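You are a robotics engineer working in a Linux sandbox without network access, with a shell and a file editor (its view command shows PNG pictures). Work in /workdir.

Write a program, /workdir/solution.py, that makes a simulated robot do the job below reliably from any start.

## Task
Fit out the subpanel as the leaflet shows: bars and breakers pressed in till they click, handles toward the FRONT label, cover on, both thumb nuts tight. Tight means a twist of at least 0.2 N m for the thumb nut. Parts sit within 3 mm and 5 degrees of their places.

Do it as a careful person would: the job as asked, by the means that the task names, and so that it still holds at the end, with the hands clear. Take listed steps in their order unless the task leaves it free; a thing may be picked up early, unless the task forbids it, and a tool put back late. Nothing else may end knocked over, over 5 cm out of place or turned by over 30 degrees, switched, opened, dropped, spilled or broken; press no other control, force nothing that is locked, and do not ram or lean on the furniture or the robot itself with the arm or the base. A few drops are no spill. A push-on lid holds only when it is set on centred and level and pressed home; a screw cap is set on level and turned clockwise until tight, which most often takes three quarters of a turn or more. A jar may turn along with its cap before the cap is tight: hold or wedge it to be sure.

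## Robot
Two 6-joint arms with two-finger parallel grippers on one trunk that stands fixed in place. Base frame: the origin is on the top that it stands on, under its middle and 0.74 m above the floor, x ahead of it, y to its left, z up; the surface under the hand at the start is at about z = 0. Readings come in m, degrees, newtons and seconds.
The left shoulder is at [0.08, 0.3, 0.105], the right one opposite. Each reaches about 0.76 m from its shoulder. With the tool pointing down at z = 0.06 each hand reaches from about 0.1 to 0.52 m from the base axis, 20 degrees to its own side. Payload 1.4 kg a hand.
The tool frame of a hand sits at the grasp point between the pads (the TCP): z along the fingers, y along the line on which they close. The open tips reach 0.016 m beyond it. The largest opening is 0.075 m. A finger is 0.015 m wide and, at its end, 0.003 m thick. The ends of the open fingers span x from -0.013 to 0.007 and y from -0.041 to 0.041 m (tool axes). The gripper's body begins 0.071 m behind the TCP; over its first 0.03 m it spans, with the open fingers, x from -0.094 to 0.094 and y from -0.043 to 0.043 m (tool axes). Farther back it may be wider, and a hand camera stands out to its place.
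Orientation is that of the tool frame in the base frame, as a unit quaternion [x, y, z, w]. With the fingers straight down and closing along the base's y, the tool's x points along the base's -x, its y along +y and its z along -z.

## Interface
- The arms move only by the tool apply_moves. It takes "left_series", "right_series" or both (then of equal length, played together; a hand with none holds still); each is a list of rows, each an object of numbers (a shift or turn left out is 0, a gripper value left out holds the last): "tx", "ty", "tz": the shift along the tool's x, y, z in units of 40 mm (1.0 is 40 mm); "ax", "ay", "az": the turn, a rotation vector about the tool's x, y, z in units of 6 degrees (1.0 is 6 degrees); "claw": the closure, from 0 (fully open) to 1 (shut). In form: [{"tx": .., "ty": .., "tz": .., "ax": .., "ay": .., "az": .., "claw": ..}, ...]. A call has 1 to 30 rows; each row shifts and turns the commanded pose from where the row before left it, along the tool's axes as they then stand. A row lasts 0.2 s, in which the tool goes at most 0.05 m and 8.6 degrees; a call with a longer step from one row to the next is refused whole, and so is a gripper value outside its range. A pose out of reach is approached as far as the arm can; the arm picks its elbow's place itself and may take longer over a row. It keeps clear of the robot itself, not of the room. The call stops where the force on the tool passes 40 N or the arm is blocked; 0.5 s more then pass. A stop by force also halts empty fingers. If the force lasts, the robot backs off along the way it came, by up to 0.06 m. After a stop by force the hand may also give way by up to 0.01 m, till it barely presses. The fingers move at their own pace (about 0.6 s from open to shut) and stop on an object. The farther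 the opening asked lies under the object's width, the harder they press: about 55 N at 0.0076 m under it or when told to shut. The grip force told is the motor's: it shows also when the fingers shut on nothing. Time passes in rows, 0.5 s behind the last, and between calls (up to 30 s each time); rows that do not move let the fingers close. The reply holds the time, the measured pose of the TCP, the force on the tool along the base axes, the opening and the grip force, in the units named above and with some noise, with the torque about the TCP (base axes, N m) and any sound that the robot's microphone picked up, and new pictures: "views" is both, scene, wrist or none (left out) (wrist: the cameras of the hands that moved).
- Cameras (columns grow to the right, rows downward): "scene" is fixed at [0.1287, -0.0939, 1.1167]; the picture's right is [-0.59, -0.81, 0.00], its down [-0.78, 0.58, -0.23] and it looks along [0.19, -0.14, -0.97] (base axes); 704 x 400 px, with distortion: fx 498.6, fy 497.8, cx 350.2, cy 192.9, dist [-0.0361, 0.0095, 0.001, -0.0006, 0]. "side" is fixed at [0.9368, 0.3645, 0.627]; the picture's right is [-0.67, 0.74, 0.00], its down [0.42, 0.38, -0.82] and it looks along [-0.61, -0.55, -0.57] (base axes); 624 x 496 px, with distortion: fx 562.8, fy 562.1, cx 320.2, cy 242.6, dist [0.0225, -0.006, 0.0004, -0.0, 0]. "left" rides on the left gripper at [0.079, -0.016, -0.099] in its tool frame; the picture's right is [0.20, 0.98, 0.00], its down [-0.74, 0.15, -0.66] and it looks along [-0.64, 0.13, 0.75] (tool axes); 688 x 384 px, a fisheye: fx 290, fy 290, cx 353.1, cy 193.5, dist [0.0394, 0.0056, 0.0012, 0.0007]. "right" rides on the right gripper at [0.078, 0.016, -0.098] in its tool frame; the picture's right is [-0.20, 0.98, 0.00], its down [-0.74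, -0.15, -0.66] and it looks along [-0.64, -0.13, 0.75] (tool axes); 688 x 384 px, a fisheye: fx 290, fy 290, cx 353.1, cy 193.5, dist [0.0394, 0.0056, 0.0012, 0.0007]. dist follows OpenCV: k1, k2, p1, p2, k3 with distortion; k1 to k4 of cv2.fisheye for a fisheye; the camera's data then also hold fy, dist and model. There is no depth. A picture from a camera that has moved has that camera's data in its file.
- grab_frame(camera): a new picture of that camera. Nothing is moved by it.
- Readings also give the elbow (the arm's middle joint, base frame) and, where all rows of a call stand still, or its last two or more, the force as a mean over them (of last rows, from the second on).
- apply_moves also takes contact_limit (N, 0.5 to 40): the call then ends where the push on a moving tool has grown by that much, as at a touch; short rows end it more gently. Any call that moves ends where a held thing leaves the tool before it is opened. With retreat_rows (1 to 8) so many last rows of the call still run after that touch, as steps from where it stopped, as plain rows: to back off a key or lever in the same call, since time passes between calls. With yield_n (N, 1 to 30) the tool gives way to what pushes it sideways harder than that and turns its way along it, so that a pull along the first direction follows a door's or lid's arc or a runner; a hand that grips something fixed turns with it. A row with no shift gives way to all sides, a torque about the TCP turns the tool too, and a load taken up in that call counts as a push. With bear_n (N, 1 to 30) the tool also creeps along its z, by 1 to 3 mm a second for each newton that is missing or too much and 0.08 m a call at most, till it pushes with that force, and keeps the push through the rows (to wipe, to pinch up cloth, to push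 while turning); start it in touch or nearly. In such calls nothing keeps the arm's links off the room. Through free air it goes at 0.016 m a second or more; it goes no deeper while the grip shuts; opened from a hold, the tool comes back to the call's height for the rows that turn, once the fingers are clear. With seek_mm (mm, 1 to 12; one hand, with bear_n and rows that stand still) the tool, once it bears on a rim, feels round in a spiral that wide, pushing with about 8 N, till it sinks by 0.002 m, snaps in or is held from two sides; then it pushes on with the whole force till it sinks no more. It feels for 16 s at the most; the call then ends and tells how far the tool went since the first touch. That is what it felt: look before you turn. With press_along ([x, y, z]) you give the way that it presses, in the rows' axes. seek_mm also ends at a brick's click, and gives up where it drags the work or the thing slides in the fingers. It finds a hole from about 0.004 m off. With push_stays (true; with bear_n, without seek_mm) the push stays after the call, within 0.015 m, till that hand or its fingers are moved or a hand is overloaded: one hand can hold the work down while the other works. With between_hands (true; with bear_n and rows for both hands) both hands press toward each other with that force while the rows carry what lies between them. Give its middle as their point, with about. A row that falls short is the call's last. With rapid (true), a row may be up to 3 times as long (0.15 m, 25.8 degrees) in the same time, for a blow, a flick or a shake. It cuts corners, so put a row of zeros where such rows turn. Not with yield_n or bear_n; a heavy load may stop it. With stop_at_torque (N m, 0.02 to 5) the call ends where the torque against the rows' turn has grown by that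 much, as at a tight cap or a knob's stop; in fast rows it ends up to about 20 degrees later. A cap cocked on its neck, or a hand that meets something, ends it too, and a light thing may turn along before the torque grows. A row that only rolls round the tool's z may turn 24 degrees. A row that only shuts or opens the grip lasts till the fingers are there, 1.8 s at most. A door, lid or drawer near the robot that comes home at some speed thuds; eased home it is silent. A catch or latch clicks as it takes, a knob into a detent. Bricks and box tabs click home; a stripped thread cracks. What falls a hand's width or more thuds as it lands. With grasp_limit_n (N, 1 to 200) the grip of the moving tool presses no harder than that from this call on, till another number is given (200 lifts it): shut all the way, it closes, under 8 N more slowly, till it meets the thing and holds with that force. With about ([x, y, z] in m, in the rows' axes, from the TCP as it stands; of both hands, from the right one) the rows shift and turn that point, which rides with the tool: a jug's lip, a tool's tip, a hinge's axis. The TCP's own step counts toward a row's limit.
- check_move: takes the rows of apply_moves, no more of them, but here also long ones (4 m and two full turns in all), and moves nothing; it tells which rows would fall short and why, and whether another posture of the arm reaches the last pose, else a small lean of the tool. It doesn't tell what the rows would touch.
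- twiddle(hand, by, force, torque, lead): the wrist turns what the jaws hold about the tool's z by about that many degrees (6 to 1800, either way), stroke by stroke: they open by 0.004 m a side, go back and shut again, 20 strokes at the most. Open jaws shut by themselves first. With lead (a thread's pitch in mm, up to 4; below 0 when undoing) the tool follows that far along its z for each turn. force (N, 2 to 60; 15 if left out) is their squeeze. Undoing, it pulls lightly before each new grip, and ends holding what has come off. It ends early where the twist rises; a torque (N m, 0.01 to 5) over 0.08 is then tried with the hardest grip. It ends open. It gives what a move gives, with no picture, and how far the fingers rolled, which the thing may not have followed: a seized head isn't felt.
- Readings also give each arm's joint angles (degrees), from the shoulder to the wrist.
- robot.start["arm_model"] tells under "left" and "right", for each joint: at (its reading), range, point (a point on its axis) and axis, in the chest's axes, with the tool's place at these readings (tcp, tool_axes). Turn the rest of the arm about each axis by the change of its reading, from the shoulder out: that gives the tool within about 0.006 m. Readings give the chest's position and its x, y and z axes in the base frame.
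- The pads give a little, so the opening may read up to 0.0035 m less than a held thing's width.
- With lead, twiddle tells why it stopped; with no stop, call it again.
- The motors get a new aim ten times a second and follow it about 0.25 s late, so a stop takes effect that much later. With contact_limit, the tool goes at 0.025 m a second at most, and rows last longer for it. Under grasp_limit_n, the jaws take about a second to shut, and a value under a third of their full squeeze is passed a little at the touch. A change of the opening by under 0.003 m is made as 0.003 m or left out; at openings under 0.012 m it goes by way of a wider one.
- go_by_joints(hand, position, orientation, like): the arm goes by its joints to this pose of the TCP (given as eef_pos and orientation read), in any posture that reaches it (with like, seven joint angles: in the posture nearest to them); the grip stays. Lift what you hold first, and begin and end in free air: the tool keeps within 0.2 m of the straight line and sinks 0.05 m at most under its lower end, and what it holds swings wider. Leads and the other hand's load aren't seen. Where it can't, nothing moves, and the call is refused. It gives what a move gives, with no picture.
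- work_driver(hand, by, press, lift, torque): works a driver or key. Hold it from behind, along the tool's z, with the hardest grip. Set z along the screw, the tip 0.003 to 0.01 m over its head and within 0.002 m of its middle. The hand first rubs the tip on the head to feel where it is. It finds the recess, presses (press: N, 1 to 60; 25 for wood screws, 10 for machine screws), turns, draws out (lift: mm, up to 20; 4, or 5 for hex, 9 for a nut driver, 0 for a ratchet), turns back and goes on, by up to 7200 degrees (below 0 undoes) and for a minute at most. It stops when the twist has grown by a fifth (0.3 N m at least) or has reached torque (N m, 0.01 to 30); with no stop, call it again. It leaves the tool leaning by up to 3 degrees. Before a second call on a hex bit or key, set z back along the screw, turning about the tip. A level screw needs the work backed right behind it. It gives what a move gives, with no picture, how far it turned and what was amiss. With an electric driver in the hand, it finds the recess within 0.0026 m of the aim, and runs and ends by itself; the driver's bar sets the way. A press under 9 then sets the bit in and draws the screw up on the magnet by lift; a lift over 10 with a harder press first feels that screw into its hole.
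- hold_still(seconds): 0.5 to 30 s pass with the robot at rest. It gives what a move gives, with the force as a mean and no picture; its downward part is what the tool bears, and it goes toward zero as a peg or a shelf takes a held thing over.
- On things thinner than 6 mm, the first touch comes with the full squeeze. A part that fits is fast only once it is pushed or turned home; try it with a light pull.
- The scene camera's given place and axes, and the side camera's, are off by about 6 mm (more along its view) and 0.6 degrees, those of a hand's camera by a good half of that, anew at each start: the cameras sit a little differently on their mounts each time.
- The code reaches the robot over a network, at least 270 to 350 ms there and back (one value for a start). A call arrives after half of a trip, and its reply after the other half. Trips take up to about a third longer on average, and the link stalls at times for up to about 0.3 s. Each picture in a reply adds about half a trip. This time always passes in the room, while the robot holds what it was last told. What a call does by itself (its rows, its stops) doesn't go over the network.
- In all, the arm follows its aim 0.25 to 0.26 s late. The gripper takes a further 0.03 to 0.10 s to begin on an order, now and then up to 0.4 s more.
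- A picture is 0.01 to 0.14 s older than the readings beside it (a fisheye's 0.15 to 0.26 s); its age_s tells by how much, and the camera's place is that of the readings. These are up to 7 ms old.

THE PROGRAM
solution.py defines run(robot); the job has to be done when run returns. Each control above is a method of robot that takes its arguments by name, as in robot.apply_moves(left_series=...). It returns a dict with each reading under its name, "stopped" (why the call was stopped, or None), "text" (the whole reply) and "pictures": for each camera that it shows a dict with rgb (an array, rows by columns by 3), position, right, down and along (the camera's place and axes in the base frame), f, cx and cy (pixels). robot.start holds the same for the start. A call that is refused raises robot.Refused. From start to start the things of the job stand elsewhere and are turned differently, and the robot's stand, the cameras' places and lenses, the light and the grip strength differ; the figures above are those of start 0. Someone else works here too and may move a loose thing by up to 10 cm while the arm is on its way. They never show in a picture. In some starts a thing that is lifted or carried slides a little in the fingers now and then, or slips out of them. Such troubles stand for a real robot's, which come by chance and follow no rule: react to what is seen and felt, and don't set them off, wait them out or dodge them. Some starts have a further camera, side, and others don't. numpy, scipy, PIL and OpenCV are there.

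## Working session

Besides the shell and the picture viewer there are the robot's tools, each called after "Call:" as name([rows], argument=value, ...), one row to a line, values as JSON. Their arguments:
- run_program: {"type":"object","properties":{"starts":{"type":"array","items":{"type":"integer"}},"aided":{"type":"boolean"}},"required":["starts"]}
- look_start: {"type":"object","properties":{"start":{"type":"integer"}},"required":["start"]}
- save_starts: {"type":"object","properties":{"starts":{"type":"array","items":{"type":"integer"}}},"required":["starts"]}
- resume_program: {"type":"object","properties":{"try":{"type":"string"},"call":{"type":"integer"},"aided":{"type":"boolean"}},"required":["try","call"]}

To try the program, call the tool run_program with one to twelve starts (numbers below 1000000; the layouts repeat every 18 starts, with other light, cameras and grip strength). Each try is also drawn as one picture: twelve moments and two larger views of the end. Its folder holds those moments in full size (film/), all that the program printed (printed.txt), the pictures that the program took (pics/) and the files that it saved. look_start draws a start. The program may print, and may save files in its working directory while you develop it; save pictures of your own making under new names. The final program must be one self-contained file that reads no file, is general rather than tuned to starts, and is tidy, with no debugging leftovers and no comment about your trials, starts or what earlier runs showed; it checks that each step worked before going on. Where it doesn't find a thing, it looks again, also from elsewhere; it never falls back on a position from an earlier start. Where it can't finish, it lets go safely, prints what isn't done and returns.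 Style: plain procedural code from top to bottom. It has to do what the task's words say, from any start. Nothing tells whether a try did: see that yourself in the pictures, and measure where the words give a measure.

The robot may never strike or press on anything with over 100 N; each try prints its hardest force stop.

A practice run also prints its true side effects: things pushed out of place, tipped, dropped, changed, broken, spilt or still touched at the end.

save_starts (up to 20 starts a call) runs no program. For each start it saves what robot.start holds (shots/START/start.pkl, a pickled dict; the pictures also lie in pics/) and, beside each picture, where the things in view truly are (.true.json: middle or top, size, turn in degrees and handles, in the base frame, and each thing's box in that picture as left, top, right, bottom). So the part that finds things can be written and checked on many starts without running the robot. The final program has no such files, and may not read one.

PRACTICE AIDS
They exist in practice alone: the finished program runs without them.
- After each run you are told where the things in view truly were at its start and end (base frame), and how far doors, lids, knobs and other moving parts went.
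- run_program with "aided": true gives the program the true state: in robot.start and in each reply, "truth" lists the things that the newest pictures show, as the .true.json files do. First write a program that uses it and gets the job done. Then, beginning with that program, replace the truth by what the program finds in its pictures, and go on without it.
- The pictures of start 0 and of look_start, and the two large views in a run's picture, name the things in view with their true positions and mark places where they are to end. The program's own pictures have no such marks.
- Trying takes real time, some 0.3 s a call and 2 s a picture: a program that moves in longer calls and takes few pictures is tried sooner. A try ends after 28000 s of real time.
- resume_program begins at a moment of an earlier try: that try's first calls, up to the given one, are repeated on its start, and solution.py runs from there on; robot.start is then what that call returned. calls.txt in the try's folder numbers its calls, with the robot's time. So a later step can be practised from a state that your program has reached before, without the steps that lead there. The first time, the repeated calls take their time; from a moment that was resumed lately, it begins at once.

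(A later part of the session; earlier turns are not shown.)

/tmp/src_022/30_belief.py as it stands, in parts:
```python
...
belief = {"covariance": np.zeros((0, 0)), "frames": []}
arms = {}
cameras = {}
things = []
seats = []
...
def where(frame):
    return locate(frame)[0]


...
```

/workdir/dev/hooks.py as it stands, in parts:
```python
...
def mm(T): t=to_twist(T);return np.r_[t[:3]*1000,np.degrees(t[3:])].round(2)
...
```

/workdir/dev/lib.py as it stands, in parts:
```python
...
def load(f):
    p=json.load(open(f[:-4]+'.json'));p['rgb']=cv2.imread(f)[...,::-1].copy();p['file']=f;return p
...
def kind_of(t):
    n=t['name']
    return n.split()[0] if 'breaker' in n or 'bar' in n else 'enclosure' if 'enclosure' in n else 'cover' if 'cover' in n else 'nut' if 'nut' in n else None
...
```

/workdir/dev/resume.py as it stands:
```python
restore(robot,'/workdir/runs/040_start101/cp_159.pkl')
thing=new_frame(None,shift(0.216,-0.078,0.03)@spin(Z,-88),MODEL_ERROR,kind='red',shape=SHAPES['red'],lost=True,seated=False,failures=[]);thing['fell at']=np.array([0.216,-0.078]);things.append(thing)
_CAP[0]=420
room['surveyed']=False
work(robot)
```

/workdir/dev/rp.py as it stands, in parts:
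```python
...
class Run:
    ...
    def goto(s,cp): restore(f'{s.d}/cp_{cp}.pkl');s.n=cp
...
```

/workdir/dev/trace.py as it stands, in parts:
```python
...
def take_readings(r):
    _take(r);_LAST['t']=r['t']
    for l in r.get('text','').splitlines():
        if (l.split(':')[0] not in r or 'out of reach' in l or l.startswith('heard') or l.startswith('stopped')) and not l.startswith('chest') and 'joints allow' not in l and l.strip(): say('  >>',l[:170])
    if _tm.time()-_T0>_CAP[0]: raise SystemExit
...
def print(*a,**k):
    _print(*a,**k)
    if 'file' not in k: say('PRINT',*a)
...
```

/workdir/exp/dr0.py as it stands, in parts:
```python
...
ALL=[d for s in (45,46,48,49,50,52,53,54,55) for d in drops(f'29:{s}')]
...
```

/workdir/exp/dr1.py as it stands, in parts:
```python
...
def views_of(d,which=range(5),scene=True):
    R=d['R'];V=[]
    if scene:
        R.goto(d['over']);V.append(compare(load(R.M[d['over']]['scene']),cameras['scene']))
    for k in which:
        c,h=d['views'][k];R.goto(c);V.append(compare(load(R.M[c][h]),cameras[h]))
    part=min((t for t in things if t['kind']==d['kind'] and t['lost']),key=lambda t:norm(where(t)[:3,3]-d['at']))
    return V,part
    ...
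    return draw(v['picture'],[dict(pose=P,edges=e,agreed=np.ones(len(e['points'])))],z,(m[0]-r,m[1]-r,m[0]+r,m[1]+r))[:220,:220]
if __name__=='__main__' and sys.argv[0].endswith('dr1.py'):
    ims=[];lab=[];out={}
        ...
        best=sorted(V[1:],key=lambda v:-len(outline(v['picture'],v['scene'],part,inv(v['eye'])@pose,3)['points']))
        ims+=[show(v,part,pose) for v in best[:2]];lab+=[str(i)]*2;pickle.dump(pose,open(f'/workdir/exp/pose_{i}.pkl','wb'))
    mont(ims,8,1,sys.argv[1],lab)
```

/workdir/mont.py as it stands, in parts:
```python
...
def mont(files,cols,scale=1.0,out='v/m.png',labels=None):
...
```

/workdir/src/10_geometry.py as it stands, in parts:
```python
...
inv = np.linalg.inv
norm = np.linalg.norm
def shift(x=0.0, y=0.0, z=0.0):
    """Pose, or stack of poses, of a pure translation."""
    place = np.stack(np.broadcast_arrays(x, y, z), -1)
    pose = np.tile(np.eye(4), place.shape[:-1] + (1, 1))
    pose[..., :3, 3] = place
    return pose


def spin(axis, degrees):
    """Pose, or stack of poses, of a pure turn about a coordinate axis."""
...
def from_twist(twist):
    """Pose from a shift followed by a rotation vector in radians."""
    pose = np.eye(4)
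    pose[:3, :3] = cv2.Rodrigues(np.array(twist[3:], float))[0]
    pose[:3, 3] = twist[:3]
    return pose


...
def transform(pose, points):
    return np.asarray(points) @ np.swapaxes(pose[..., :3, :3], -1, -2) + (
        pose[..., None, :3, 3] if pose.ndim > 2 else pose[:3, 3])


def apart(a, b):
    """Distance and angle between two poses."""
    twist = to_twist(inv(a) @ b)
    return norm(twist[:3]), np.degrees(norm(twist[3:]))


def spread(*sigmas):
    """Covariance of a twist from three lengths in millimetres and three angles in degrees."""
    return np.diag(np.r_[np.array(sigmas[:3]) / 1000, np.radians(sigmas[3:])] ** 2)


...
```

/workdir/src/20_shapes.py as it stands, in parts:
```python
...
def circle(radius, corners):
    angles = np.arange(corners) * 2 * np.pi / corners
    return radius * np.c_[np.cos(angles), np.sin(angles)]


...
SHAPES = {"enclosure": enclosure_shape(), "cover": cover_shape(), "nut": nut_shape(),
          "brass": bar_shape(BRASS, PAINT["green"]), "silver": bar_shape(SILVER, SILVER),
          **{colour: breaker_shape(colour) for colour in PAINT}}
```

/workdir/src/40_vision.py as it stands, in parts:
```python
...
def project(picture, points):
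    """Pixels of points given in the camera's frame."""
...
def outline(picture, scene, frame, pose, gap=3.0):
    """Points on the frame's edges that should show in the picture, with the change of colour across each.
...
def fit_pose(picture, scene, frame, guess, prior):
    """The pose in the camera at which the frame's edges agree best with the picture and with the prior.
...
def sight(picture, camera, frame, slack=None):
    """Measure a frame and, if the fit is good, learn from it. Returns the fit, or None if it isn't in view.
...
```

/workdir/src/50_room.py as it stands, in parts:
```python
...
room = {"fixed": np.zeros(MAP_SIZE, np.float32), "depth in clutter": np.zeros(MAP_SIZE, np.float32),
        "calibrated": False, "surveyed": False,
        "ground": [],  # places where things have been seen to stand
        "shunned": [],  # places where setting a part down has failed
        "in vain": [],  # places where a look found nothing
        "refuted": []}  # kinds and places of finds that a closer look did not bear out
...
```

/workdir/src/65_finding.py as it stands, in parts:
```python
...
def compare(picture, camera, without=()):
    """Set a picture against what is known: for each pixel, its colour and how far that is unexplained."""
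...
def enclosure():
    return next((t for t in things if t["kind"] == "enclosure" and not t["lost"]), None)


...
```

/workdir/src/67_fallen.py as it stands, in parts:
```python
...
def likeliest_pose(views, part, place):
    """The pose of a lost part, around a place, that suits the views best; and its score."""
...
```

```bash
cd /workdir && cat exp/dr0.py; echo ----; cat exp/dr2.py; echo ----; cat dev/rp.py; echo; cat dev/hooks.py | head -80; cat build.py
```

```text
exec(open('/workdir/dev/rp.py').read())
def drops(spec):
    R=Run(spec);out=[]
    for l in open(R.d+'/trace.txt'):
        m=re.match(r'\[(\d+)\] +(== DROPPED (\w+) \[(.*)\]|VIEW (\w+)|OVERVIEW)',l)
        if not m: continue
        if m[3]: out.append(dict(R=R,spec=spec,cp=int(m[1]),kind=m[3],at=np.array(m[4].split(),float)/1000,views=[]))
        elif m[5]: out[-1]['views'].append((int(m[1]),m[5]))
        else: out[-1]['over']=int(m[1])
    return out
ALL=[d for s in (45,46,48,49,50,52,53,54,55) for d in drops(f'29:{s}')]
if __name__=='__main__' and sys.argv[0].endswith('dr0.py'):
    ims=[];lab=[]
    for i,d in enumerate(ALL):
        c,h=d['views'][int(sys.argv[1])];p=load(d['R'].M[c][h]);ims.append(draw(p,[],.95,(130,0,560,260),gam=.7));lab.append(f"{i} {d['spec']} {d['kind']}")
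    mont(ims,5,1,'v/m1.png',lab)
----
exec(open('/workdir/exp/dr1.py').read())
def settle(d,i):
    for j,e in enumerate(ALL[:i+1]):
        if e['spec']==d['spec'] and os.path.exists(f'/workdir/exp/pose_{j}.pkl') and j not in (9,19):
            p=min((t for t in things if t['kind']==e['kind'] and t['lost']),key=lambda t:norm(where(t)[:3,3]-e['at']))
            reset_frame(p,None,pickle.load(open(f'/workdir/exp/pose_{j}.pkl','rb')),spread(2,2,2,2,2,2));p['lost']=False
    return p
if sys.argv[1]=='neg':
  for i in map(int,sys.argv[2:]):
    d=ALL[i];R=d['R'];V=[]
    R.goto(d['over']);settle(d,i);V.append(compare(load(R.M[d['over']]['scene']),cameras['scene']))
    for c,h in d['views']: R.goto(c);p=settle(d,i);V.append(compare(load(R.M[c][h]),cameras[h]))
    for kind in ('red','silver','nut')+(('cover',) if i<5 else ('brass',)):
        q=dict(p,kind=kind,shape=SHAPES[kind],pose=shift(*d['at']));pose,score=likeliest_pose(V,q,where(q)[:2,3])
        print(i,kind,round(score,2),(1000*(inv(where(enclosure()))@pose)[:3,3]).round(),flush=True)
elif sys.argv[1]=='plan':
  for i in map(int,sys.argv[2:]):
    d=ALL[i];R=d['R'];R.goto(d["over"]);p=settle(d,i);things[0]["lost"]=False;map_clutter(compare(load(R.M[d['over']]['scene']),cameras['scene']))
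    t=time.time();pl=choose_plan([p]) or makeshift_plan([p])
    print(i,d['kind'],'up',where(p)[2,:3].round(2),(1000*transform(inv(where(enclosure()))@where(p),p['shape']['middle'])).round(),pl and (round(pl['cost'],2),pl['arm']['hand'],pl['grasp']['number'],pl['grasp']['width'],round(apart(pl['approach'],pl['grasp']['pose'])[1])),'%.0fs'%(time.time()-t),flush=True)
elif sys.argv[1]=='why':
  for i in map(int,sys.argv[2:]):
    d=ALL[i];R=d['R'];R.goto(d['over']);p=settle(d,i)
    for t in things: t['lost']&=t['kind']!='enclosure'
    map_clutter(compare(load(R.M[d['over']]['scene']),cameras['scene']))
    maps=obstacles(p);A=prospects(p,maps,False);print('==',i,d['kind'],'places',len(A["stops"]),'from places',[round(float(A['from stops'][k::len(STANCES[p['kind']])].min()),1) for k in range(len(STANCES[p['kind']]))] if len(A["stops"]) else None)
    rows=[]
    for (arm,g),se,st in zip(A['ways'],A['seating'],A['stopping']):
        P=where(p)@skewed(g);free=tool_costs(arm,P,hand_points(arm['hand'],g['opening']),[]);k=free.argmin()
        if np.isfinite(free[k]):
            gap=np.where(np.isfinite(free),headroom(maps[0][0],P,hand_points(arm['hand'],g['opening'])),-1)
            rows.append((round(1000*gap.max(),1),arm['hand'][0],g['number'],round(float(g['width']),3),round(float(free[gap.argmax()]),1),round(float(se),1),round(float(st),1)))
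    for r in sorted(rows,reverse=True)[:6]: print('  ',*r)
----
exec(open('/workdir/dev/lg.py').read().split("if __name__")[0])
import gzip
def restore(f):
    b,a,c,t,r,s,sh=pickle.load(gzip.open(f,'rb'));seats[:]=s;SHAPES['enclosure']=sh;belief.update(b);arms.update(a);cameras.update(c);things[:]=t;room.update(r);room['fixed']=room['fixed'].astype(np.float32)
class Run:
    def __init__(s,spec,upto=1e9): s.d=rundir(*spec.split(':'));s.L=readlog(s.d,upto);s.M=picmap(s.d,s.L);s.C={e[1]:e for e in s.L if e[0]=='call'}
    def goto(s,cp): restore(f'{s.d}/cp_{cp}.pkl');s.n=cp
    def upto(s,n):
        for k in range(s.n+1,n+1):
            if 'left_eef_pos' in s.C[k][4]: take_readings(s.C[k][4])
        s.n=n
        return next((load(f) for f in s.M.get(n,{}).values()),None)
def near(kind,xy=(0,0)): return min((t for t in things if t['kind']==kind),key=lambda t:norm(where(t)[:2,3]-xy))
def sig(f): return (np.sqrt(np.diag(f))*np.r_[[1000]*3,[57.3]*3]).round(2)


# ================= development hooks =================
import pickle as _pk, time as _tm
np.set_printoptions(precision=2,suppress=True,linewidth=200)
_LOG=[];_N=[0];_FITS=[]
def mm(T): t=to_twist(T);return np.r_[t[:3]*1000,np.degrees(t[3:])].round(2)
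def kind_of(t):
    n=t['name']
    return n.split()[0] if 'breaker' in n or 'bar' in n else 'enclosure' if 'enclosure' in n else 'cover' if 'cover' in n else 'nut' if 'nut' in n else None
def tpose(t,flip=0):
    R=spin(Z,t['yaw'])
    if t['tilt']>45: R=R@(spin(X,90 if flip else -90) if 'bar' in t['name'] else spin(Y,90 if flip else -90))
    return shift(*t['centre'])@R@shift(z=-t['size'][2]/2)
class _Spy:
    def __init__(s,robot): s._r=robot;s.start=robot.start;s.Refused=robot.Refused;_pk.dump(('start',{a:b for a,b in robot.start.items() if a!='pictures'}),open('log.pkl','ab'))
    def __getattr__(s,name):
        f=getattr(s._r,name)
        def g(**k):
            r=f(**k);_N[0]+=1
            for c,p in r.get('pictures',{}).items(): p['call']=_N[0];p['name']=c
            with open('log.pkl','ab') as o: _pk.dump(('call',_N[0],name,k,dict({a:b for a,b in r.items() if a!='pictures'},cams=list(r.get('pictures',{})))),o)
            return r
        return g
_sight=sight
def sight(picture,camera,frame,*a,**k):
    fit=_sight(picture,camera,frame,*a,**k)
    if fit:
        with open('log.pkl','ab') as o: _pk.dump(('fit',picture.get('call',0),picture.get('name'),frame.get('kind','hand'),dict(fit,edges=dict(points=fit['edges']['points'].astype(np.float32)))),o)
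    return fit
import sys,glob
parts=[open(f).read() for f in sorted(glob.glob('/workdir/src/*.py'))]
text=''.join(parts).rstrip()+'\n'
if sys.argv[1:]: text=text.replace('np.sqrt(strayed @ firmness @ strayed)}','np.sqrt(strayed @ firmness @ strayed), "edges": edges, "agreed": agreed}')
for f in sys.argv[1:]: text+='\n\n'+open('/workdir/dev/'+f+'.py').read()
open('/workdir/solution.py','w').write(text);compile(text,'solution.py','exec');print(len(text.splitlines()),'lines')
```

```bash
cd /workdir && rm -f /tmp/ot2.pkl && df -h /workdir /tmp | tail -2; cat dev/trace.py | head -90; for r in 030 032 037 038; do grep -H "== recover" runs/${r}_*/trace.txt | cut -c1-170; done
```

```text
/dev/vda        252G   11G   71G  14% /
/dev/vda        252G   11G   71G  14% /
import traceback as _tb, glob as _gl
_T0=_tm.time();_LAST={};_CAP=[4200]
def say(*a):
    with open('trace.txt','a') as o: print(f'[{_N[0]}]',*a,file=o)
def checkpoint(name):
    r=dict(room,fixed=room['fixed'].astype(np.float16))
    import gzip;_pk.dump((belief,arms,cameras,things,r,seats,SHAPES['enclosure']),gzip.open(f'cp_{_N[0]}.pkl','wb',1))
def restore(robot,f):
    import gzip;b,a,c,t,r,s,sh=_pk.load(gzip.open(f,'rb'));seats[:]=s;SHAPES['enclosure']=sh;belief.update(b);arms.update(a);cameras.update(c);things[:]=t;room.update(r);room['fixed']=room['fixed'].astype(np.float32);[a.setdefault('latched',False) for a in arms.values()]
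    if robot is not None and 'left_eef_pos' in robot.start: take_readings(robot.start)
def stance_of(k,T): return int(np.argmax([st[2,:3]@T[2,:3] for st in STANCES[k]]))
def xy(T): return (T[:2,3]*1000).round().astype(int)
def r1(v): return np.round(v,1).tolist()
def wrap(name,before=None,after=None):
    f=globals()[name]
    def g(*a,**k):
        if before: before(*a,**k)
        r=f(*a,**k)
        if after: after(r,*a,**k)
        return r
    globals()[name]=g
def _plan(robot,p):
    checkpoint('');part=p['part'];g=p['grasp']
    say(f"== {part['kind']} st{stance_of(part['kind'],where(part))} {xy(where(part))} {p['arm']['hand']} g{g['number']}/{apart(p['approach'],g['pose'])[1]:.0f} cost {p['cost']:.1f} real {_tm.time()-_T0:.0f} cpu {_tm.process_time():.0f} t {_LAST.get('t',0):.0f}")
wrap('pick',_plan)
wrap('survey',lambda r:(checkpoint(''),say('== survey',missing_kinds())),lambda o,r:say('surveyed, missing',missing_kinds(),f"real {_tm.time()-_T0:.0f}"))
wrap('adopt',None,lambda t,view,f:say('found',f['kind'],t['kind'],stance_of(f['kind'],f['stance']),stance_of(t['kind'],where(t)),xy(where(t)@shift(*t['shape']['middle'])),f"su {f['support']:.2f} sc {f['score']:.2f}"))
wrap('choose_goal',None,lambda g,a:(checkpoint(''),say(' goal',[s is g['seat'] for s in seats].index(True) if g['seat'] else f"table st{stance_of(a['holds']['kind'],g['pose'])} {xy(g['pose'])}",'in hand',r1(mm(a['holds']['pose']@a['grasp']['pose'])))))
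wrap('look',None,lambda r,robot,arm,wanted=():wanted and say('  look',' '.join(f"{t['kind'][:3]} {f['support']:.2f}/{f['surprise']:.1f}/{f['count']:.0f}{'' if f['good'] else ' BAD'}" if f else t['kind'][:3]+' NONE' for t,f in zip(wanted,r[1]))))
wrap('offset_from',None,lambda r,*a:say('  off',r1(np.r_[r[:3]*1000,np.degrees(r[3:])])))
wrap('close_on',lambda robot,arm,part,grasp,*a:say('  down',r1(mm(inv(where(part)@grasp['pose'])@where(arm)))),lambda r,robot,arm,*a:say('  width',arm['width']))
wrap('bear_on',None,lambda r,robot,arm,poses,force,*a,**k:say('  bear',r1(force),'F',r.get(arm['hand']+'_force'),'off',r1(mm(inv(where(enclosure())@np.reshape(poses,(-1,4,4))[-1])@where(arm['holds'])))))
wrap('lose',lambda t:say('LOST',t['kind'],(where(t)[:3,3]*1000).round()))
wrap('draw_back',lambda r:(checkpoint(''),say('== draw back')))
wrap('inspect',lambda r,p,roll:say('  inspect',(p*1000).round(),roll))
wrap('tighten',lambda *a:(checkpoint(''),say('== tighten')))
_take=take_readings
def take_readings(r):
    _take(r);_LAST['t']=r['t']
    for l in r.get('text','').splitlines():
        if (l.split(':')[0] not in r or 'out of reach' in l or l.startswith('heard') or l.startswith('stopped')) and not l.startswith('chest') and 'joints allow' not in l and l.strip(): say('  >>',l[:170])
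    if _tm.time()-_T0>_CAP[0]: raise SystemExit
_print=print
def print(*a,**k):
    _print(*a,**k)
    if 'file' not in k: say('PRINT',*a)
_run=run
def run(robot):
    robot=_Spy(robot)
    try:
        if robot.start.get('t',1)>0:
            exec(open('/workdir/dev/resume.py').read(),globals(),dict(robot=robot))
        else: _run(robot)
    except SystemExit: say('CAP')
    except Exception:
        say(_tb.format_exc());raise
    finally: checkpoint('');say(f"END real {_tm.time()-_T0:.0f} cpu {_tm.process_time():.0f} t {_LAST.get('t',0):.0f}")
_move=move
def move(robot,arm,way,step=.035,load=None,**k):
    r=_move(robot,arm,way,step,load,**k)
    if "stop_at_torque" in k or (k.get("still")==2 and load is not None): say('  twist',None if load is None else r1(load[5]*10),'j6',r1(arm['joints'][5]),r[arm['hand']+'_wrist_torque'],r[arm['hand']+'_force'],'w',arm['width'],[r1(mm(s['part']['pose'])[:3]) for s in seats if s['kind']=='nut' and s['part'] and not s['done']])
    return r
wrap('likeliest_pose',None,lambda r,views,part,place:(checkpoint(''),say('== recover',part['kind'],len(views),f'score {r[1]:.2f} up',r1(r[0][2,:3]),(1000*transform(r[0],part['shape']['middle'])).round())))
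wrap('makeshift_plan',None,lambda r,parts:r and say('  makeshift'))
runs/030_start56/trace.txt:[250] == recover brass 4 score 0.95 up [0.3, -0.9, 0.4] [603. 579.  36.]
runs/030_start56/trace.txt:[281] == recover brass 6 score 1.05 up [-0.0, -0.8, 0.5] [594. 569.  44.]
runs/030_start56/trace.txt:[322] == recover brass 6 score 1.02 up [-0.0, -0.8, 0.6] [597. 569.  43.]
runs/030_start56/trace.txt:[358] == recover brass 6 score 1.06 up [-0.1, -0.9, 0.5] [598. 562.  45.]
runs/030_start56/trace.txt:[401] == recover brass 6 score 1.11 up [-0.1, -0.9, 0.5] [599. 568.  42.]
runs/030_start56/trace.txt:[445] == recover brass 6 score 1.02 up [0.1, 0.9, 0.5] [607. 547.  41.]
runs/030_start56/trace.txt:[490] == recover brass 6 score 1.02 up [-0.1, 0.9, -0.4] [606. 559.  42.]
runs/030_start56/trace.txt:[537] == recover brass 6 score 0.99 up [-0.0, 1.0, -0.3] [609. 571.  43.]
runs/030_start56/trace.txt:[584] == recover brass 6 score 1.11 up [-0.0, 0.9, -0.4] [624. 562.  40.]
runs/030_start56/trace.txt:[635] == recover brass 6 score 1.06 up [-0.1, -1.0, 0.2] [625. 562.  44.]
runs/030_start56/trace.txt:[681] == recover brass 6 score 1.08 up [-0.1, -1.0, 0.1] [626. 563.  44.]
runs/030_start56/trace.txt:[755] == recover brass 6 score 1.25 up [0.1, -1.0, -0.1] [220.   9.  16.]
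runs/030_start59/trace.txt:[245] == recover yellow 6 score 1.20 up [0.0, 0.1, 1.0] [ 273. -371.   46.]
runs/030_start59/trace.txt:[289] == recover yellow 6 score 0.71 up [-1.0, -0.0, -0.2] [ 277. -307.   38.]
runs/030_start59/trace.txt:[638] == recover cover 6 score 1.13 up [0.0, -0.1, 1.0] [ 296. -285.   82.]
runs/030_start60/trace.txt:[574] == recover yellow 6 score 1.24 up [-0.6, 0.7, -0.5] [ 358. -260.   22.]
runs/030_start60/trace.txt:[611] == recover yellow 6 score 1.89 up [0.9, -0.3, -0.1] [ 383. -253.   24.]
runs/030_start60/trace.txt:[807] == recover nut 6 score 0.38 up [-0.9, 0.4, 0.0] [ 230. -185.   67.]
runs/030_start60/trace.txt:[818] == recover nut 6 score 0.40 up [-0.5, 0.9, 0.2] [ 225. -286.   70.]
runs/030_start60/trace.txt:[895] == recover nut 6 score 0.42 up [1.0, 0.0, -0.3] [ 228. -191.   69.]
runs/030_start60/trace.txt:[906] == recover nut 6 score 0.40 up [0.7, 0.0, 0.7] [ 225. -293.   66.]
runs/030_start60/trace.txt:[997] == recover nut 6 score 0.54 up [-0.6, 0.8, -0.1] [ 226. -287.   67.]
runs/030_start60/trace.txt:[1054] == recover nut 6 score 0.53 up [-0.3, 0.9, -0.0] [ 226. -288.   69.]
runs/030_start60/trace.txt:[1123] == recover nut 6 score 0.39 up [0.8, 0.6, -0.2] [ 228. -189.   68.]
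runs/030_start60/trace.txt:[1134] == recover nut 6 score 0.39 up [-0.2, -0.6, 0.8] [ 228. -290.   65.]
runs/030_start60/trace.txt:[1226] == recover nut 6 score 0.50 up [0.6, 0.1, 0.8] [ 227. -292.   64.]
runs/030_start60/trace.txt:[1362] == recover nut 6 score 0.44 up [-0.2, 0.9, 0.4] [ 224. -291.   70.]
runs/030_start60/trace.txt:[1430] == recover nut 6 score 0.41 up [0.9, 0.1, -0.3] [ 229. -191.   69.]
runs/030_start60/trace.txt:[1441] == recover nut 6 score 0.43 up [-0.4, 0.9, 0.1] [ 225. -287.   68.]
runs/030_start60/trace.txt:[1531] == recover nut 6 score 0.54 up [-0.6, 0.8, -0.1] [ 226. -288.   69.]
runs/030_start60/trace.txt:[1569] == recover nut 6 score 0.56 up [-0.3, 1.0, -0.0] [ 225. -288.   70.]
runs/030_start60/trace.txt:[1634] == recover nut 6 score 0.43 up [0.9, 0.0, -0.3] [ 229. -190.   69.]
runs/030_start60/trace.txt:[1645] == recover nut 6 score 0.44 up [-0.4, 0.9, 0.0] [ 225. -287.   69.]
runs/030_start60/trace.txt:[1740] == recover nut 6 score 0.53 up [-0.6, 0.8, -0.1] [ 226. -287.   68.]
runs/030_start60/trace.txt:[1778] == recover nut 6 score 0.53 up [0.3, -0.5, 0.8] [ 228. -292.   64.]
runs/030_start60/trace.txt:[1842] == recover nut 6 score 0.42 up [-0.7, 0.5, -0.5] [ 229. -190.   71.]
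runs/030_start60/trace.txt:[1853] == recover nut 6 score 0.42 up [-0.2, 1.0, -0.0] [ 225. -287.   67.]
runs/030_start60/trace.txt:[1941] == recover nut 6 score 0.55 up [0.1, -0.6, 0.8] [ 227. -291.   65.]
runs/030_start60/trace.txt:[1975] == recover nut 6 score 0.50 up [-0.8, 0.6, -0.2] [ 226. -293.   69.]
runs/030_start60/trace.txt:[2040] == recover nut 6 score 0.41 up [0.8, 0.6, -0.2] [ 228. -190.   68.]
runs/030_start60/trace.txt:[2051] == recover nut 6 score 0.33 up [1.0, -0.3, -0.0] [ 225. -287.   72.]
runs/030_start61/trace.txt:[204] == recover yellow 6 score 1.01 up [0.8, 0.6, 0.4] [283. -44.  51.]
runs/030_start62/trace.txt:[596] == recover cover 6 score 0.93 up [0.0, 0.3, 0.9] [ 470. -292.   35.]
runs/032_start72/trace.txt:[838] == recover cover 6 score 0.98 up [0.0, 0.4, 0.9] [ 431. -239.   41.]
runs/032_start74/trace.txt:[256] == recover yellow 6 score 1.26 up [0.0, 0.2, 1.0] [ 246. -123.   48.]
runs/032_start75/trace.txt:[235] == recover silver 6 score 0.24 up [-0.2, 0.3, 0.9] [613.  -9.  40.]
runs/032_start75/trace.txt:[248] == recover silver 6 score 0.55 up [-0.1, 0.3, 0.9] [610. -42.  36.]
runs/032_start75/trace.txt:[323] == recover silver 6 score 0.27 up [-0.1, -0.5, -0.8] [608. -14.  38.]
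runs/032_start75/trace.txt:[337] == recover silver 6 score 0.54 up [-0.1, -0.5, -0.8] [607.  -7.  41.]
runs/032_start75/trace.txt:[388] == recover silver 1 score 0.85 up [-0.1, 0.6, 0.8] [659. -13.  31.]
runs/032_start75/trace.txt:[400] == recover silver 6 score 0.54 up [-0.0, -0.4, -0.9] [602. -41.  35.]
runs/032_start75/trace.txt:[490] == recover silver 6 score 0.37 up [0.1, 0.7, -0.7] [647. -24.  39.]
runs/032_start75/trace.txt:[504] == recover silver 6 score 0.56 up [-0.2, 0.6, 0.7] [643. -47.  36.]
runs/032_start75/trace.txt:[568] == recover silver 6 score 0.32 up [-0.1, 0.1, 1.0] [261. 130.  29.]
runs/032_start75/trace.txt:[578] == recover silver 6 score 0.48 up [-0.0, -0.1, 1.0] [288. 126.  41.]
runs/032_start76/trace.txt:[372] == recover yellow 6 score 1.72 up [0.0, -0.0, 1.0] [318. -70.  33.]
runs/032_start78/trace.txt:[302] == recover blue 6 score 1.22 up [0.0, 0.0, 1.0] [ 234. -332.   44.]
runs/037_start82/trace.txt:[634] == recover cover 6 score 0.72 up [-0.0, -0.3, 1.0] [ 477. -321.   35.]
```

```bash
cd /workdir && mkdir -p /tmp/fc && cat > exp/fc0.py <<'EOF'
exec(open('/workdir/exp/dr1.py').read().split("if __name__=='__main__' and sys.argv[0].endswith('dr1.py')")[0])
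def slim(v):
    p={k:x for k,x in v['picture'].items() if isinstance(k,str) and k!='soft'}
    return dict(picture=p,eye=v['eye'],size=v['size'],shown=v['shown'],depth=v['depth'].astype(np.float32),seen=v['seen'].astype(np.float16),odd=v['odd'].astype(np.float16),
                scene=dict(table=v['scene']['table'],bodies=[({k:f[k] for k in ('shape','joints','kind') if k in f},P) for f,P in v['scene']['bodies']]))
def save(name,V,part,place,truth=None,accepted=None):
    pickle.dump(dict(views=[slim(v) for v in V],state=(belief,arms,cameras,things,dict(room,fixed=room['fixed'].astype(np.float16)),seats,SHAPES['enclosure']),part=[t is part for t in things].index(True),place=place,truth=truth,accepted=accepted),open(f'/tmp/fc/{name}.pkl','wb'))
if sys.argv[1]=='a':
  for i,d in enumerate(ALL):
    V,part=views_of(d);T=[t for c in [v[0] for v in d['views']]+[d['over']] for t in d['R'].C[c][4].get('truth',[]) if kind_of(t)==d['kind']]
    f=f'/workdir/exp/pose_{i}.pkl';acc=pickle.load(open(f,'rb')) if os.path.exists(f) else None
    ref=transform(acc,part['shape']['middle']) if acc is not None else d['at']
    t=min(T,key=lambda t:norm(ref-t['centre']),default=None)
    save(f'a{i:02d}',V,part,where(part)[:2,3],t,acc);print(i,d['spec'],d['kind'],t and (t['centre'],t['yaw'],t['tilt']),ref.round(3),flush=True)
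else:
  for spec,cp,kind in [('041:101',25,'red'),('030:59',245,'yellow'),('030:59',289,'yellow'),('030:60',574,'yellow'),('030:60',611,'yellow'),('030:61',204,'yellow'),('032:74',256,'yellow'),('032:76',372,'yellow'),('032:78',302,'blue'),('030:56',755,'brass'),('032:72',838,'cover'),('037:82',634,'cover')]:
    R=Run(spec,cp+1);R.goto(cp)
    P=[t for t in things if t['kind']==kind and t['lost']][0]
    ns=sorted(n for n in R.M if n<=cp);sc=max(n for n in ns if 'scene' in R.M[n]);hs=[n for n in ns if 'scene' not in R.M[n]][-5:]
    V=[]
    for n in [sc]+hs:
        for k in range(max(n-2,1),n+1):
            if 'left_eef_pos' in R.C[k][4]: take_readings(R.C[k][4])
        cam,f=next(iter(R.M[n].items()));pic=load(f)
        if cam!='scene':
            sight(pic,cameras[cam],arms[cam]);sight(pic,cameras[cam],enclosure())
        V.append(compare(pic,cameras[cam]))
    place=np.mean([transform(v['eye'],[0,0,0])[:2] for v in V[1:]],0)
    l=[l for l in open(R.d+'/trace.txt') if l.startswith(f'[{cp}] == recover')][0];place=np.array(re.findall(r'\[([^\]]*)\]',l)[-1].split(),float)[:2]/1000+(0.02,-0.015)
    save('b'+spec.replace(':','_')+f'_{cp}',V,P,place);print(spec,cp,kind,place,flush=True)
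EOF
export OMP_NUM_THREADS=1; (time python exp/fc0.py a > /tmp/fca.txt 2>&1) 2>&1 | grep real & (time python exp/fc0.py b > /tmp/fcb.txt 2>&1) 2>&1 | grep real; wait; cat /tmp/fca.txt /tmp/fcb.txt; du -sh /tmp/fc
```

```text
real	0m44.381s
real	0m58.515s
0 29:45 brass ([0.214, 0.064, 0.023], 150.0, 131) [0.209 0.066 0.021]
1 29:45 silver ([0.181, -0.087, 0.015], -88.0, 90) [ 0.175 -0.087  0.017]
2 29:45 nut ([0.231, -0.033, 0.018], -4.0, 180) [ 0.226 -0.032  0.019]
3 29:45 red ([0.366, -0.237, 0.031], -97.0, 46) [ 0.364 -0.236  0.03 ]
4 29:46 yellow ([0.304, -0.383, 0.033], -20.0, 90) [ 0.302 -0.381  0.032]
5 29:46 red ([0.306, -0.266, 0.034], 180.0, 90) [ 0.305 -0.264  0.033]
6 29:46 red ([0.278, -0.274, 0.058], -151.0, 89) [ 0.266 -0.231  0.085]
7 29:46 green ([0.329, -0.332, 0.079], -84.0, 41) [ 0.314 -0.299  0.093]
8 29:48 blue ([0.328, -0.455, 0.079], -80.0, 47) [ 0.325 -0.456  0.078]
9 29:48 red ([0.272, -0.453, 0.043], -83.0, 0) [ 0.324 -0.456  0.079]
10 29:48 yellow ([0.245, -0.216, 0.033], 19.0, 90) [ 0.242 -0.216  0.033]
11 29:49 red ([0.255, 0.074, 0.05], -78.0, 33) [0.253 0.073 0.05 ]
12 29:49 red ([0.257, 0.089, 0.074], -78.0, 37) [0.266 0.157 0.088]
13 29:49 blue ([0.265, -0.041, 0.034], 3.0, 89) [ 0.263 -0.043  0.033]
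14 29:50 yellow ([0.36, 0.11, 0.044], 2.0, 85) [0.36  0.113 0.043]
15 29:50 yellow ([0.351, -0.082, 0.07], 0.0, 85) [ 0.353 -0.08   0.07 ]
16 29:52 cover ([0.338, -0.29, 0.079], -89.0, 15) [ 0.322 -0.294  0.079]
17 29:53 cover ([0.36, -0.171, 0.054], 129.0, 15) [ 0.355 -0.177  0.054]
18 29:54 nut ([0.543, 0.07, 0.008], -67.0, 0) [ 0.225 -0.121  0.062]
19 29:54 nut ([0.23, -0.148, 0.068], 19.0, 90) [ 0.224 -0.12   0.063]
20 29:55 nut ([0.308, -0.244, 0.063], -143.0, 0) [ 0.3   -0.24   0.064]
041:101 25 red [ 0.253 -0.168]
030:59 245 yellow [ 0.293 -0.386]
030:59 289 yellow [ 0.297 -0.322]
030:60 574 yellow [ 0.378 -0.275]
030:60 611 yellow [ 0.403 -0.268]
030:61 204 yellow [ 0.303 -0.059]
032:74 256 yellow [ 0.266 -0.138]
032:76 372 yellow [ 0.338 -0.085]
032:78 302 blue [ 0.254 -0.347]
030:56 755 brass [ 0.24  -0.006]
032:72 838 cover [ 0.451 -0.254]
037:82 634 cover [ 0.497 -0.336]
964M	/tmp/fc
```

```bash
cd /workdir && cat > exp/fc1.py <<'EOF'
exec(open('/workdir/dev/rp.py').read())
import glob as _g
NAMES=[os.path.basename(f)[:-4] for f in sorted(_g.glob('/tmp/fc/*.pkl'))]
def case(name):
    D=pickle.load(open(f'/tmp/fc/{name}.pkl','rb'));b,a,c,t,r,s,sh=D['state']
    seats[:]=s;SHAPES['enclosure']=sh;belief.update(b);arms.update(a);cameras.update(c);things[:]=t;room.update(r);room['fixed']=room['fixed'].astype(np.float32);room['refuted']=[]
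    for v in D['views']: v['seen']=v['seen'].astype(np.float32);v['odd']=v['odd'].astype(np.float32)
    return D,D['views'],things[D['part']]
def supports(V,part,pose,prior=spread(2,2,2,3,3,3)):
    F=[fit_pose(v['picture'],v['scene'],part,inv(v['eye'])@pose,prior) for v in V[1:]]
    return F,' '.join(f"{f['support']:.2f}/{f['count']:.0f}" if f else '-' for f in F)
def tile(v,part,poses,size=230):
    sh=part['shape'];P=inv(v['eye'])@poses[0];m=transform(P,sh['middle']);c=project(v['picture'],m);r=np.clip(1.25*sh['radius']*v['picture']['f']/norm(m),30,190)
    c=np.clip(c,(r,r),(688-r,384-r));z=size/2/r
    im=cv2.warpAffine((255*(v['picture']['rgb'][...,::-1]/255.)**.55).astype(np.uint8),np.array([[z,0,-z*(c[0]-r)],[0,z,-z*(c[1]-r)]]),(size,size),flags=cv2.INTER_CUBIC)
    for pose,col in zip(poses,((0,255,255),(255,255,0),(255,0,255))):
        e=outline(v['picture'],v['scene'],part,inv(v['eye'])@pose,4/z)
        for p in (e['pixels']-(c-r))*z: cv2.circle(im,tuple(map(int,np.rint(p))),0,col,-1)
    return im
EOF
cat > exp/fc2.py <<'EOF'
exec(open('/workdir/exp/fc1.py').read())
D,V,P=case('b041_101_25');mid=P['shape']['middle']
flat=shift(0.235,-0.157,0.033)@spin(Z,1+270)@spin(Y,90)@shift(*-mid)
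F,s=supports(V,P,flat);print(s)
for v,f in zip(V[1:],F): print(mm(inv(flat)@v['eye']@f['pose']))
mont([tile(v,P,[flat],330) for v in V[1:]]+[tile(v,P,[v['eye']@f['pose']],330) for v,f in zip(V[1:],F)],5,1,'v/m1.png')
EOF
export OMP_NUM_THREADS=1; python exp/fc2.py
```

```text
0.65/146 0.50/79 0.53/87 0.76/82 0.44/72
[-0.81 -6.66 -1.61 -8.45 -1.69  1.3 ]
[-1.67 -6.66 -1.71 -8.34 -0.1   1.49]
[  3.7   -4.69   2.06 -10.53   2.38   5.28]
[-3.04 -4.97 -1.82 -8.67 -3.2   0.33]
[-0.78 -6.64  1.33 -9.74  4.59  1.71]
```

View /workdir/v/m1.png

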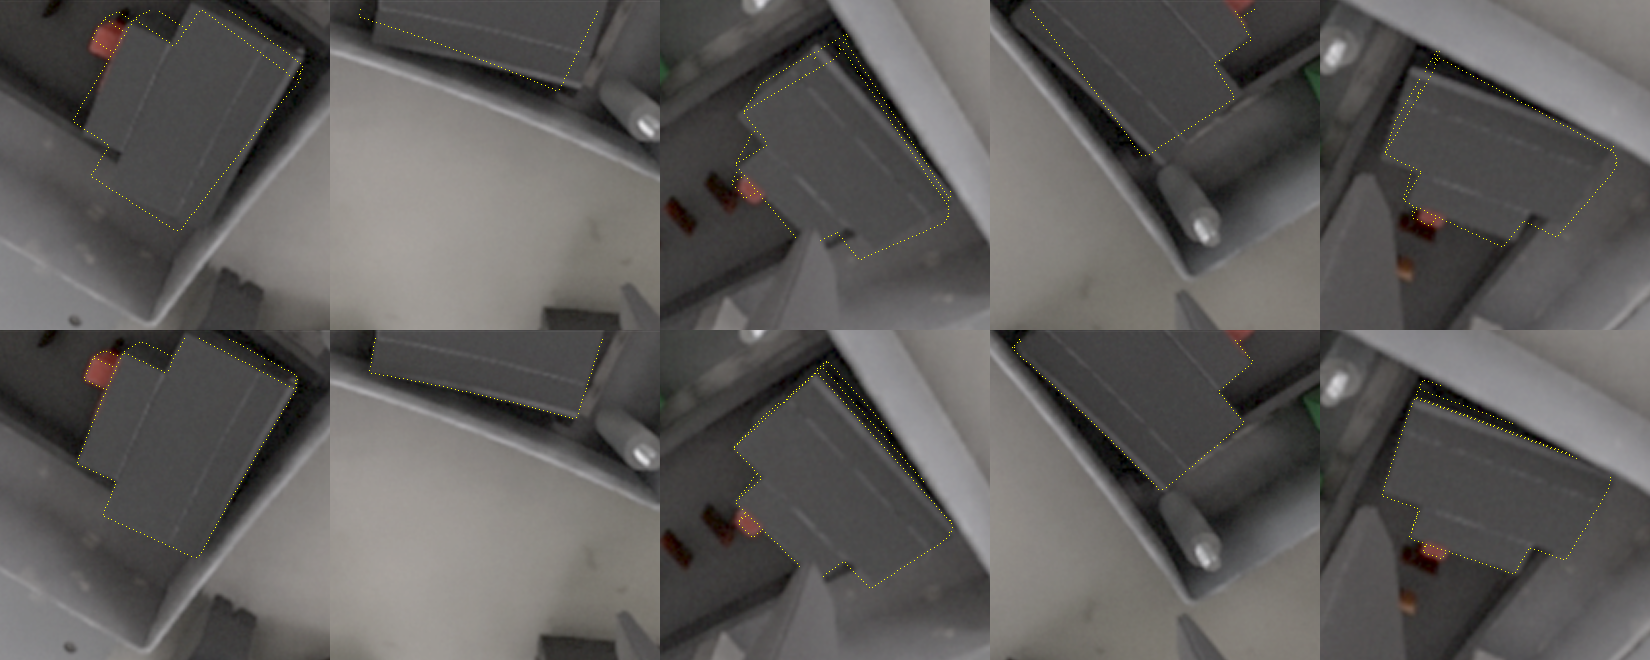

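```bash
cd /workdir && cat > exp/fc3.py <<'EOF'
exec(open('/workdir/exp/fc1.py').read())
# reference poses: polish the accepted / found pose over the views
def polish(V,P,pose,prior=spread(2,2,2,3,3,3)):
    for v in V[1:]*2:
        f=fit_pose(v['picture'],v['scene'],P,inv(v['eye'])@pose,prior+spread(.7,.7,.7,.3,.3,.3))
        if f and f['support']>.4: pose=v['eye']@f['pose'];prior=f['posterior']
    return pose
REF={};ims=[];lab=[]
for name in NAMES[int(sys.argv[1])::2]:
    D,V,P=case(name);t=time.time();pose,score=likeliest_pose(V,P,D['place']);t=time.time()-t
    ref=pose
    if name.startswith('b041'): ref=shift(0.235,-0.157,0.033)@spin(Z,1+270)@spin(Y,90)@shift(*-P['shape']['middle'])@from_twist(np.r_[-.001,-.006,-.001,np.radians([-8.5,0,0])])
    ref=polish(V,P,ref);REF[name]=(pose,score,ref)
    F,s=supports(V,P,ref);T=D['truth']
    print(name,P['kind'],'%.2f'%score,'moved %.0f mm %.0f deg'%(1000*norm(transform(pose,P['shape']['middle'])-transform(ref,P['shape']['middle'])),apart(pose,ref)[1]),s,'| truth',T and round(1000*norm(transform(ref,P['shape']['middle'])-T['centre'])),'%.0fs'%t,flush=True)
    k=np.argsort([-(f['count'] if f else 0) for f in F])[:2]
    ims+=[tile(V[1+j],P,[ref],200) for j in k];lab+=[name]*2
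pickle.dump(REF,open(f'/tmp/ref{sys.argv[1]}.pkl','wb'));mont(ims,8,1,f'v/m{1+int(sys.argv[1])}.png',lab)
EOF
export OMP_NUM_THREADS=1; python exp/fc3.py 0 > /tmp/o0.txt 2>&1 & python exp/fc3.py 1 > /tmp/o1.txt 2>&1; wait; sort /tmp/o0.txt /tmp/o1.txt
```

```text
a00 brass 1.27 moved 2 mm 9 deg 0.73/282 0.84/307 0.77/414 0.79/280 0.71/405 | truth 5 9s
a01 silver 0.83 moved 1 mm 2 deg 0.55/166 0.42/326 0.58/456 0.37/301 0.48/92 | truth 5 8s
a02 nut 3.07 moved 4 mm 10 deg 0.69/124 0.76/132 0.76/115 0.83/134 0.78/112 | truth 8 9s
a03 red 0.72 moved 1 mm 2 deg 0.82/618 0.87/651 0.68/638 0.89/608 0.55/777 | truth 2 9s
a04 yellow 0.75 moved 1 mm 2 deg 0.52/105 0.60/120 0.47/83 0.48/134 0.49/103 | truth 2 8s
a05 red 0.81 moved 3 mm 2 deg 0.60/156 0.53/153 0.77/415 0.60/107 0.75/424 | truth 4 9s
a06 red 0.49 moved 1 mm 4 deg 0.34/135 0.33/189 0.48/174 0.41/262 0.40/308 | truth 3 9s
a07 green 0.98 moved 1 mm 3 deg 0.86/572 0.87/923 0.57/633 0.89/926 0.53/430 | truth 2 10s
a08 blue 0.93 moved 2 mm 3 deg 0.70/487 0.61/204 0.79/338 0.84/529 0.87/600 | truth 4 9s
a09 red 0.75 moved 4 mm 4 deg 0.80/280 0.57/391 0.62/320 0.48/396 0.75/649 | truth 63 8s
a10 yellow 0.75 moved 9 mm 3 deg - 0.66/119 0.67/304 0.47/201 0.65/309 | truth 74 9s
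a11 red 0.94 moved 3 mm 1 deg 0.70/453 0.81/140 0.67/345 0.82/577 0.68/345 | truth 2 9s
a12 red 0.68 moved 1 mm 2 deg 0.81/280 0.87/402 0.80/355 0.89/566 0.70/327 | truth 2 9s
a13 blue 0.60 moved 2 mm 6 deg 0.51/136 0.64/129 0.70/274 0.53/144 0.75/353 | truth 2 8s
a14 yellow 0.93 moved 3 mm 5 deg 0.76/334 0.92/229 0.76/449 0.58/254 0.50/340 | truth 3 9s
a15 yellow 1.41 moved 1 mm 3 deg 0.73/587 0.67/582 0.74/264 0.69/324 0.61/232 | truth 3 8s
a16 cover 0.91 moved 1 mm 1 deg 0.76/1377 0.57/1390 0.64/1116 0.52/1551 0.60/847 | truth 17 8s
a17 cover 0.81 moved 2 mm 1 deg 0.65/1519 0.51/1567 0.78/1080 0.68/1408 0.60/1132 | truth 9 8s
a18 nut 3.02 moved 1 mm 6 deg 0.91/193 0.90/191 0.92/192 0.92/183 0.93/158 | truth 375 8s
a19 nut 1.94 moved 0 mm 8 deg 0.80/142 0.92/79 - 0.76/117 0.74/207 | truth 29 8s
a20 nut 3.03 moved 1 mm 5 deg 0.92/166 0.92/190 0.95/149 0.97/187 0.89/211 | truth 8 8s
b030_56_755 brass 1.25 moved 1 mm 5 deg 0.69/241 0.77/270 0.54/364 0.65/183 0.51/373 | truth None 9s
b030_59_245 yellow 1.20 moved 4 mm 7 deg 0.83/502 0.81/494 0.75/485 0.78/471 0.75/489 | truth None 9s
b030_59_289 yellow 0.71 moved 2 mm 17 deg 0.62/118 0.78/271 0.53/96 0.68/337 0.60/132 | truth None 8s
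b030_60_574 yellow 1.79 moved 3 mm 15 deg 0.87/225 0.90/240 0.88/313 0.88/278 0.95/164 | truth None 8s
b030_60_611 yellow 1.88 moved 1 mm 6 deg 0.70/367 0.93/451 0.64/340 0.88/351 0.60/336 | truth None 8s
b030_61_204 yellow 1.01 moved 2 mm 2 deg 0.74/610 0.71/197 0.84/365 0.74/166 0.85/492 | truth None 9s
b032_72_838 cover 0.98 moved 3 mm 1 deg 0.51/1204 0.68/1093 0.39/833 0.75/1299 0.69/1234 | truth None 8s
b032_74_256 yellow 1.24 moved 1 mm 1 deg 0.89/505 0.87/480 0.85/508 0.89/450 0.88/477 | truth None 9s
b032_76_372 yellow 1.70 moved 1 mm 1 deg 0.65/673 0.74/640 0.69/712 0.63/753 0.71/707 | truth None 10s
b032_78_302 blue 1.22 moved 2 mm 2 deg 0.79/552 0.84/472 0.66/550 0.88/441 0.66/545 | truth None 8s
b037_82_634 cover 0.71 moved 4 mm 1 deg 0.20/1137 0.34/860 0.33/1055 0.59/1133 0.56/1101 | truth None 7s
b041_101_25 red 0.51 moved 3 mm 18 deg 0.54/153 0.42/125 0.66/91 0.69/95 0.72/81 | truth None 8s
```

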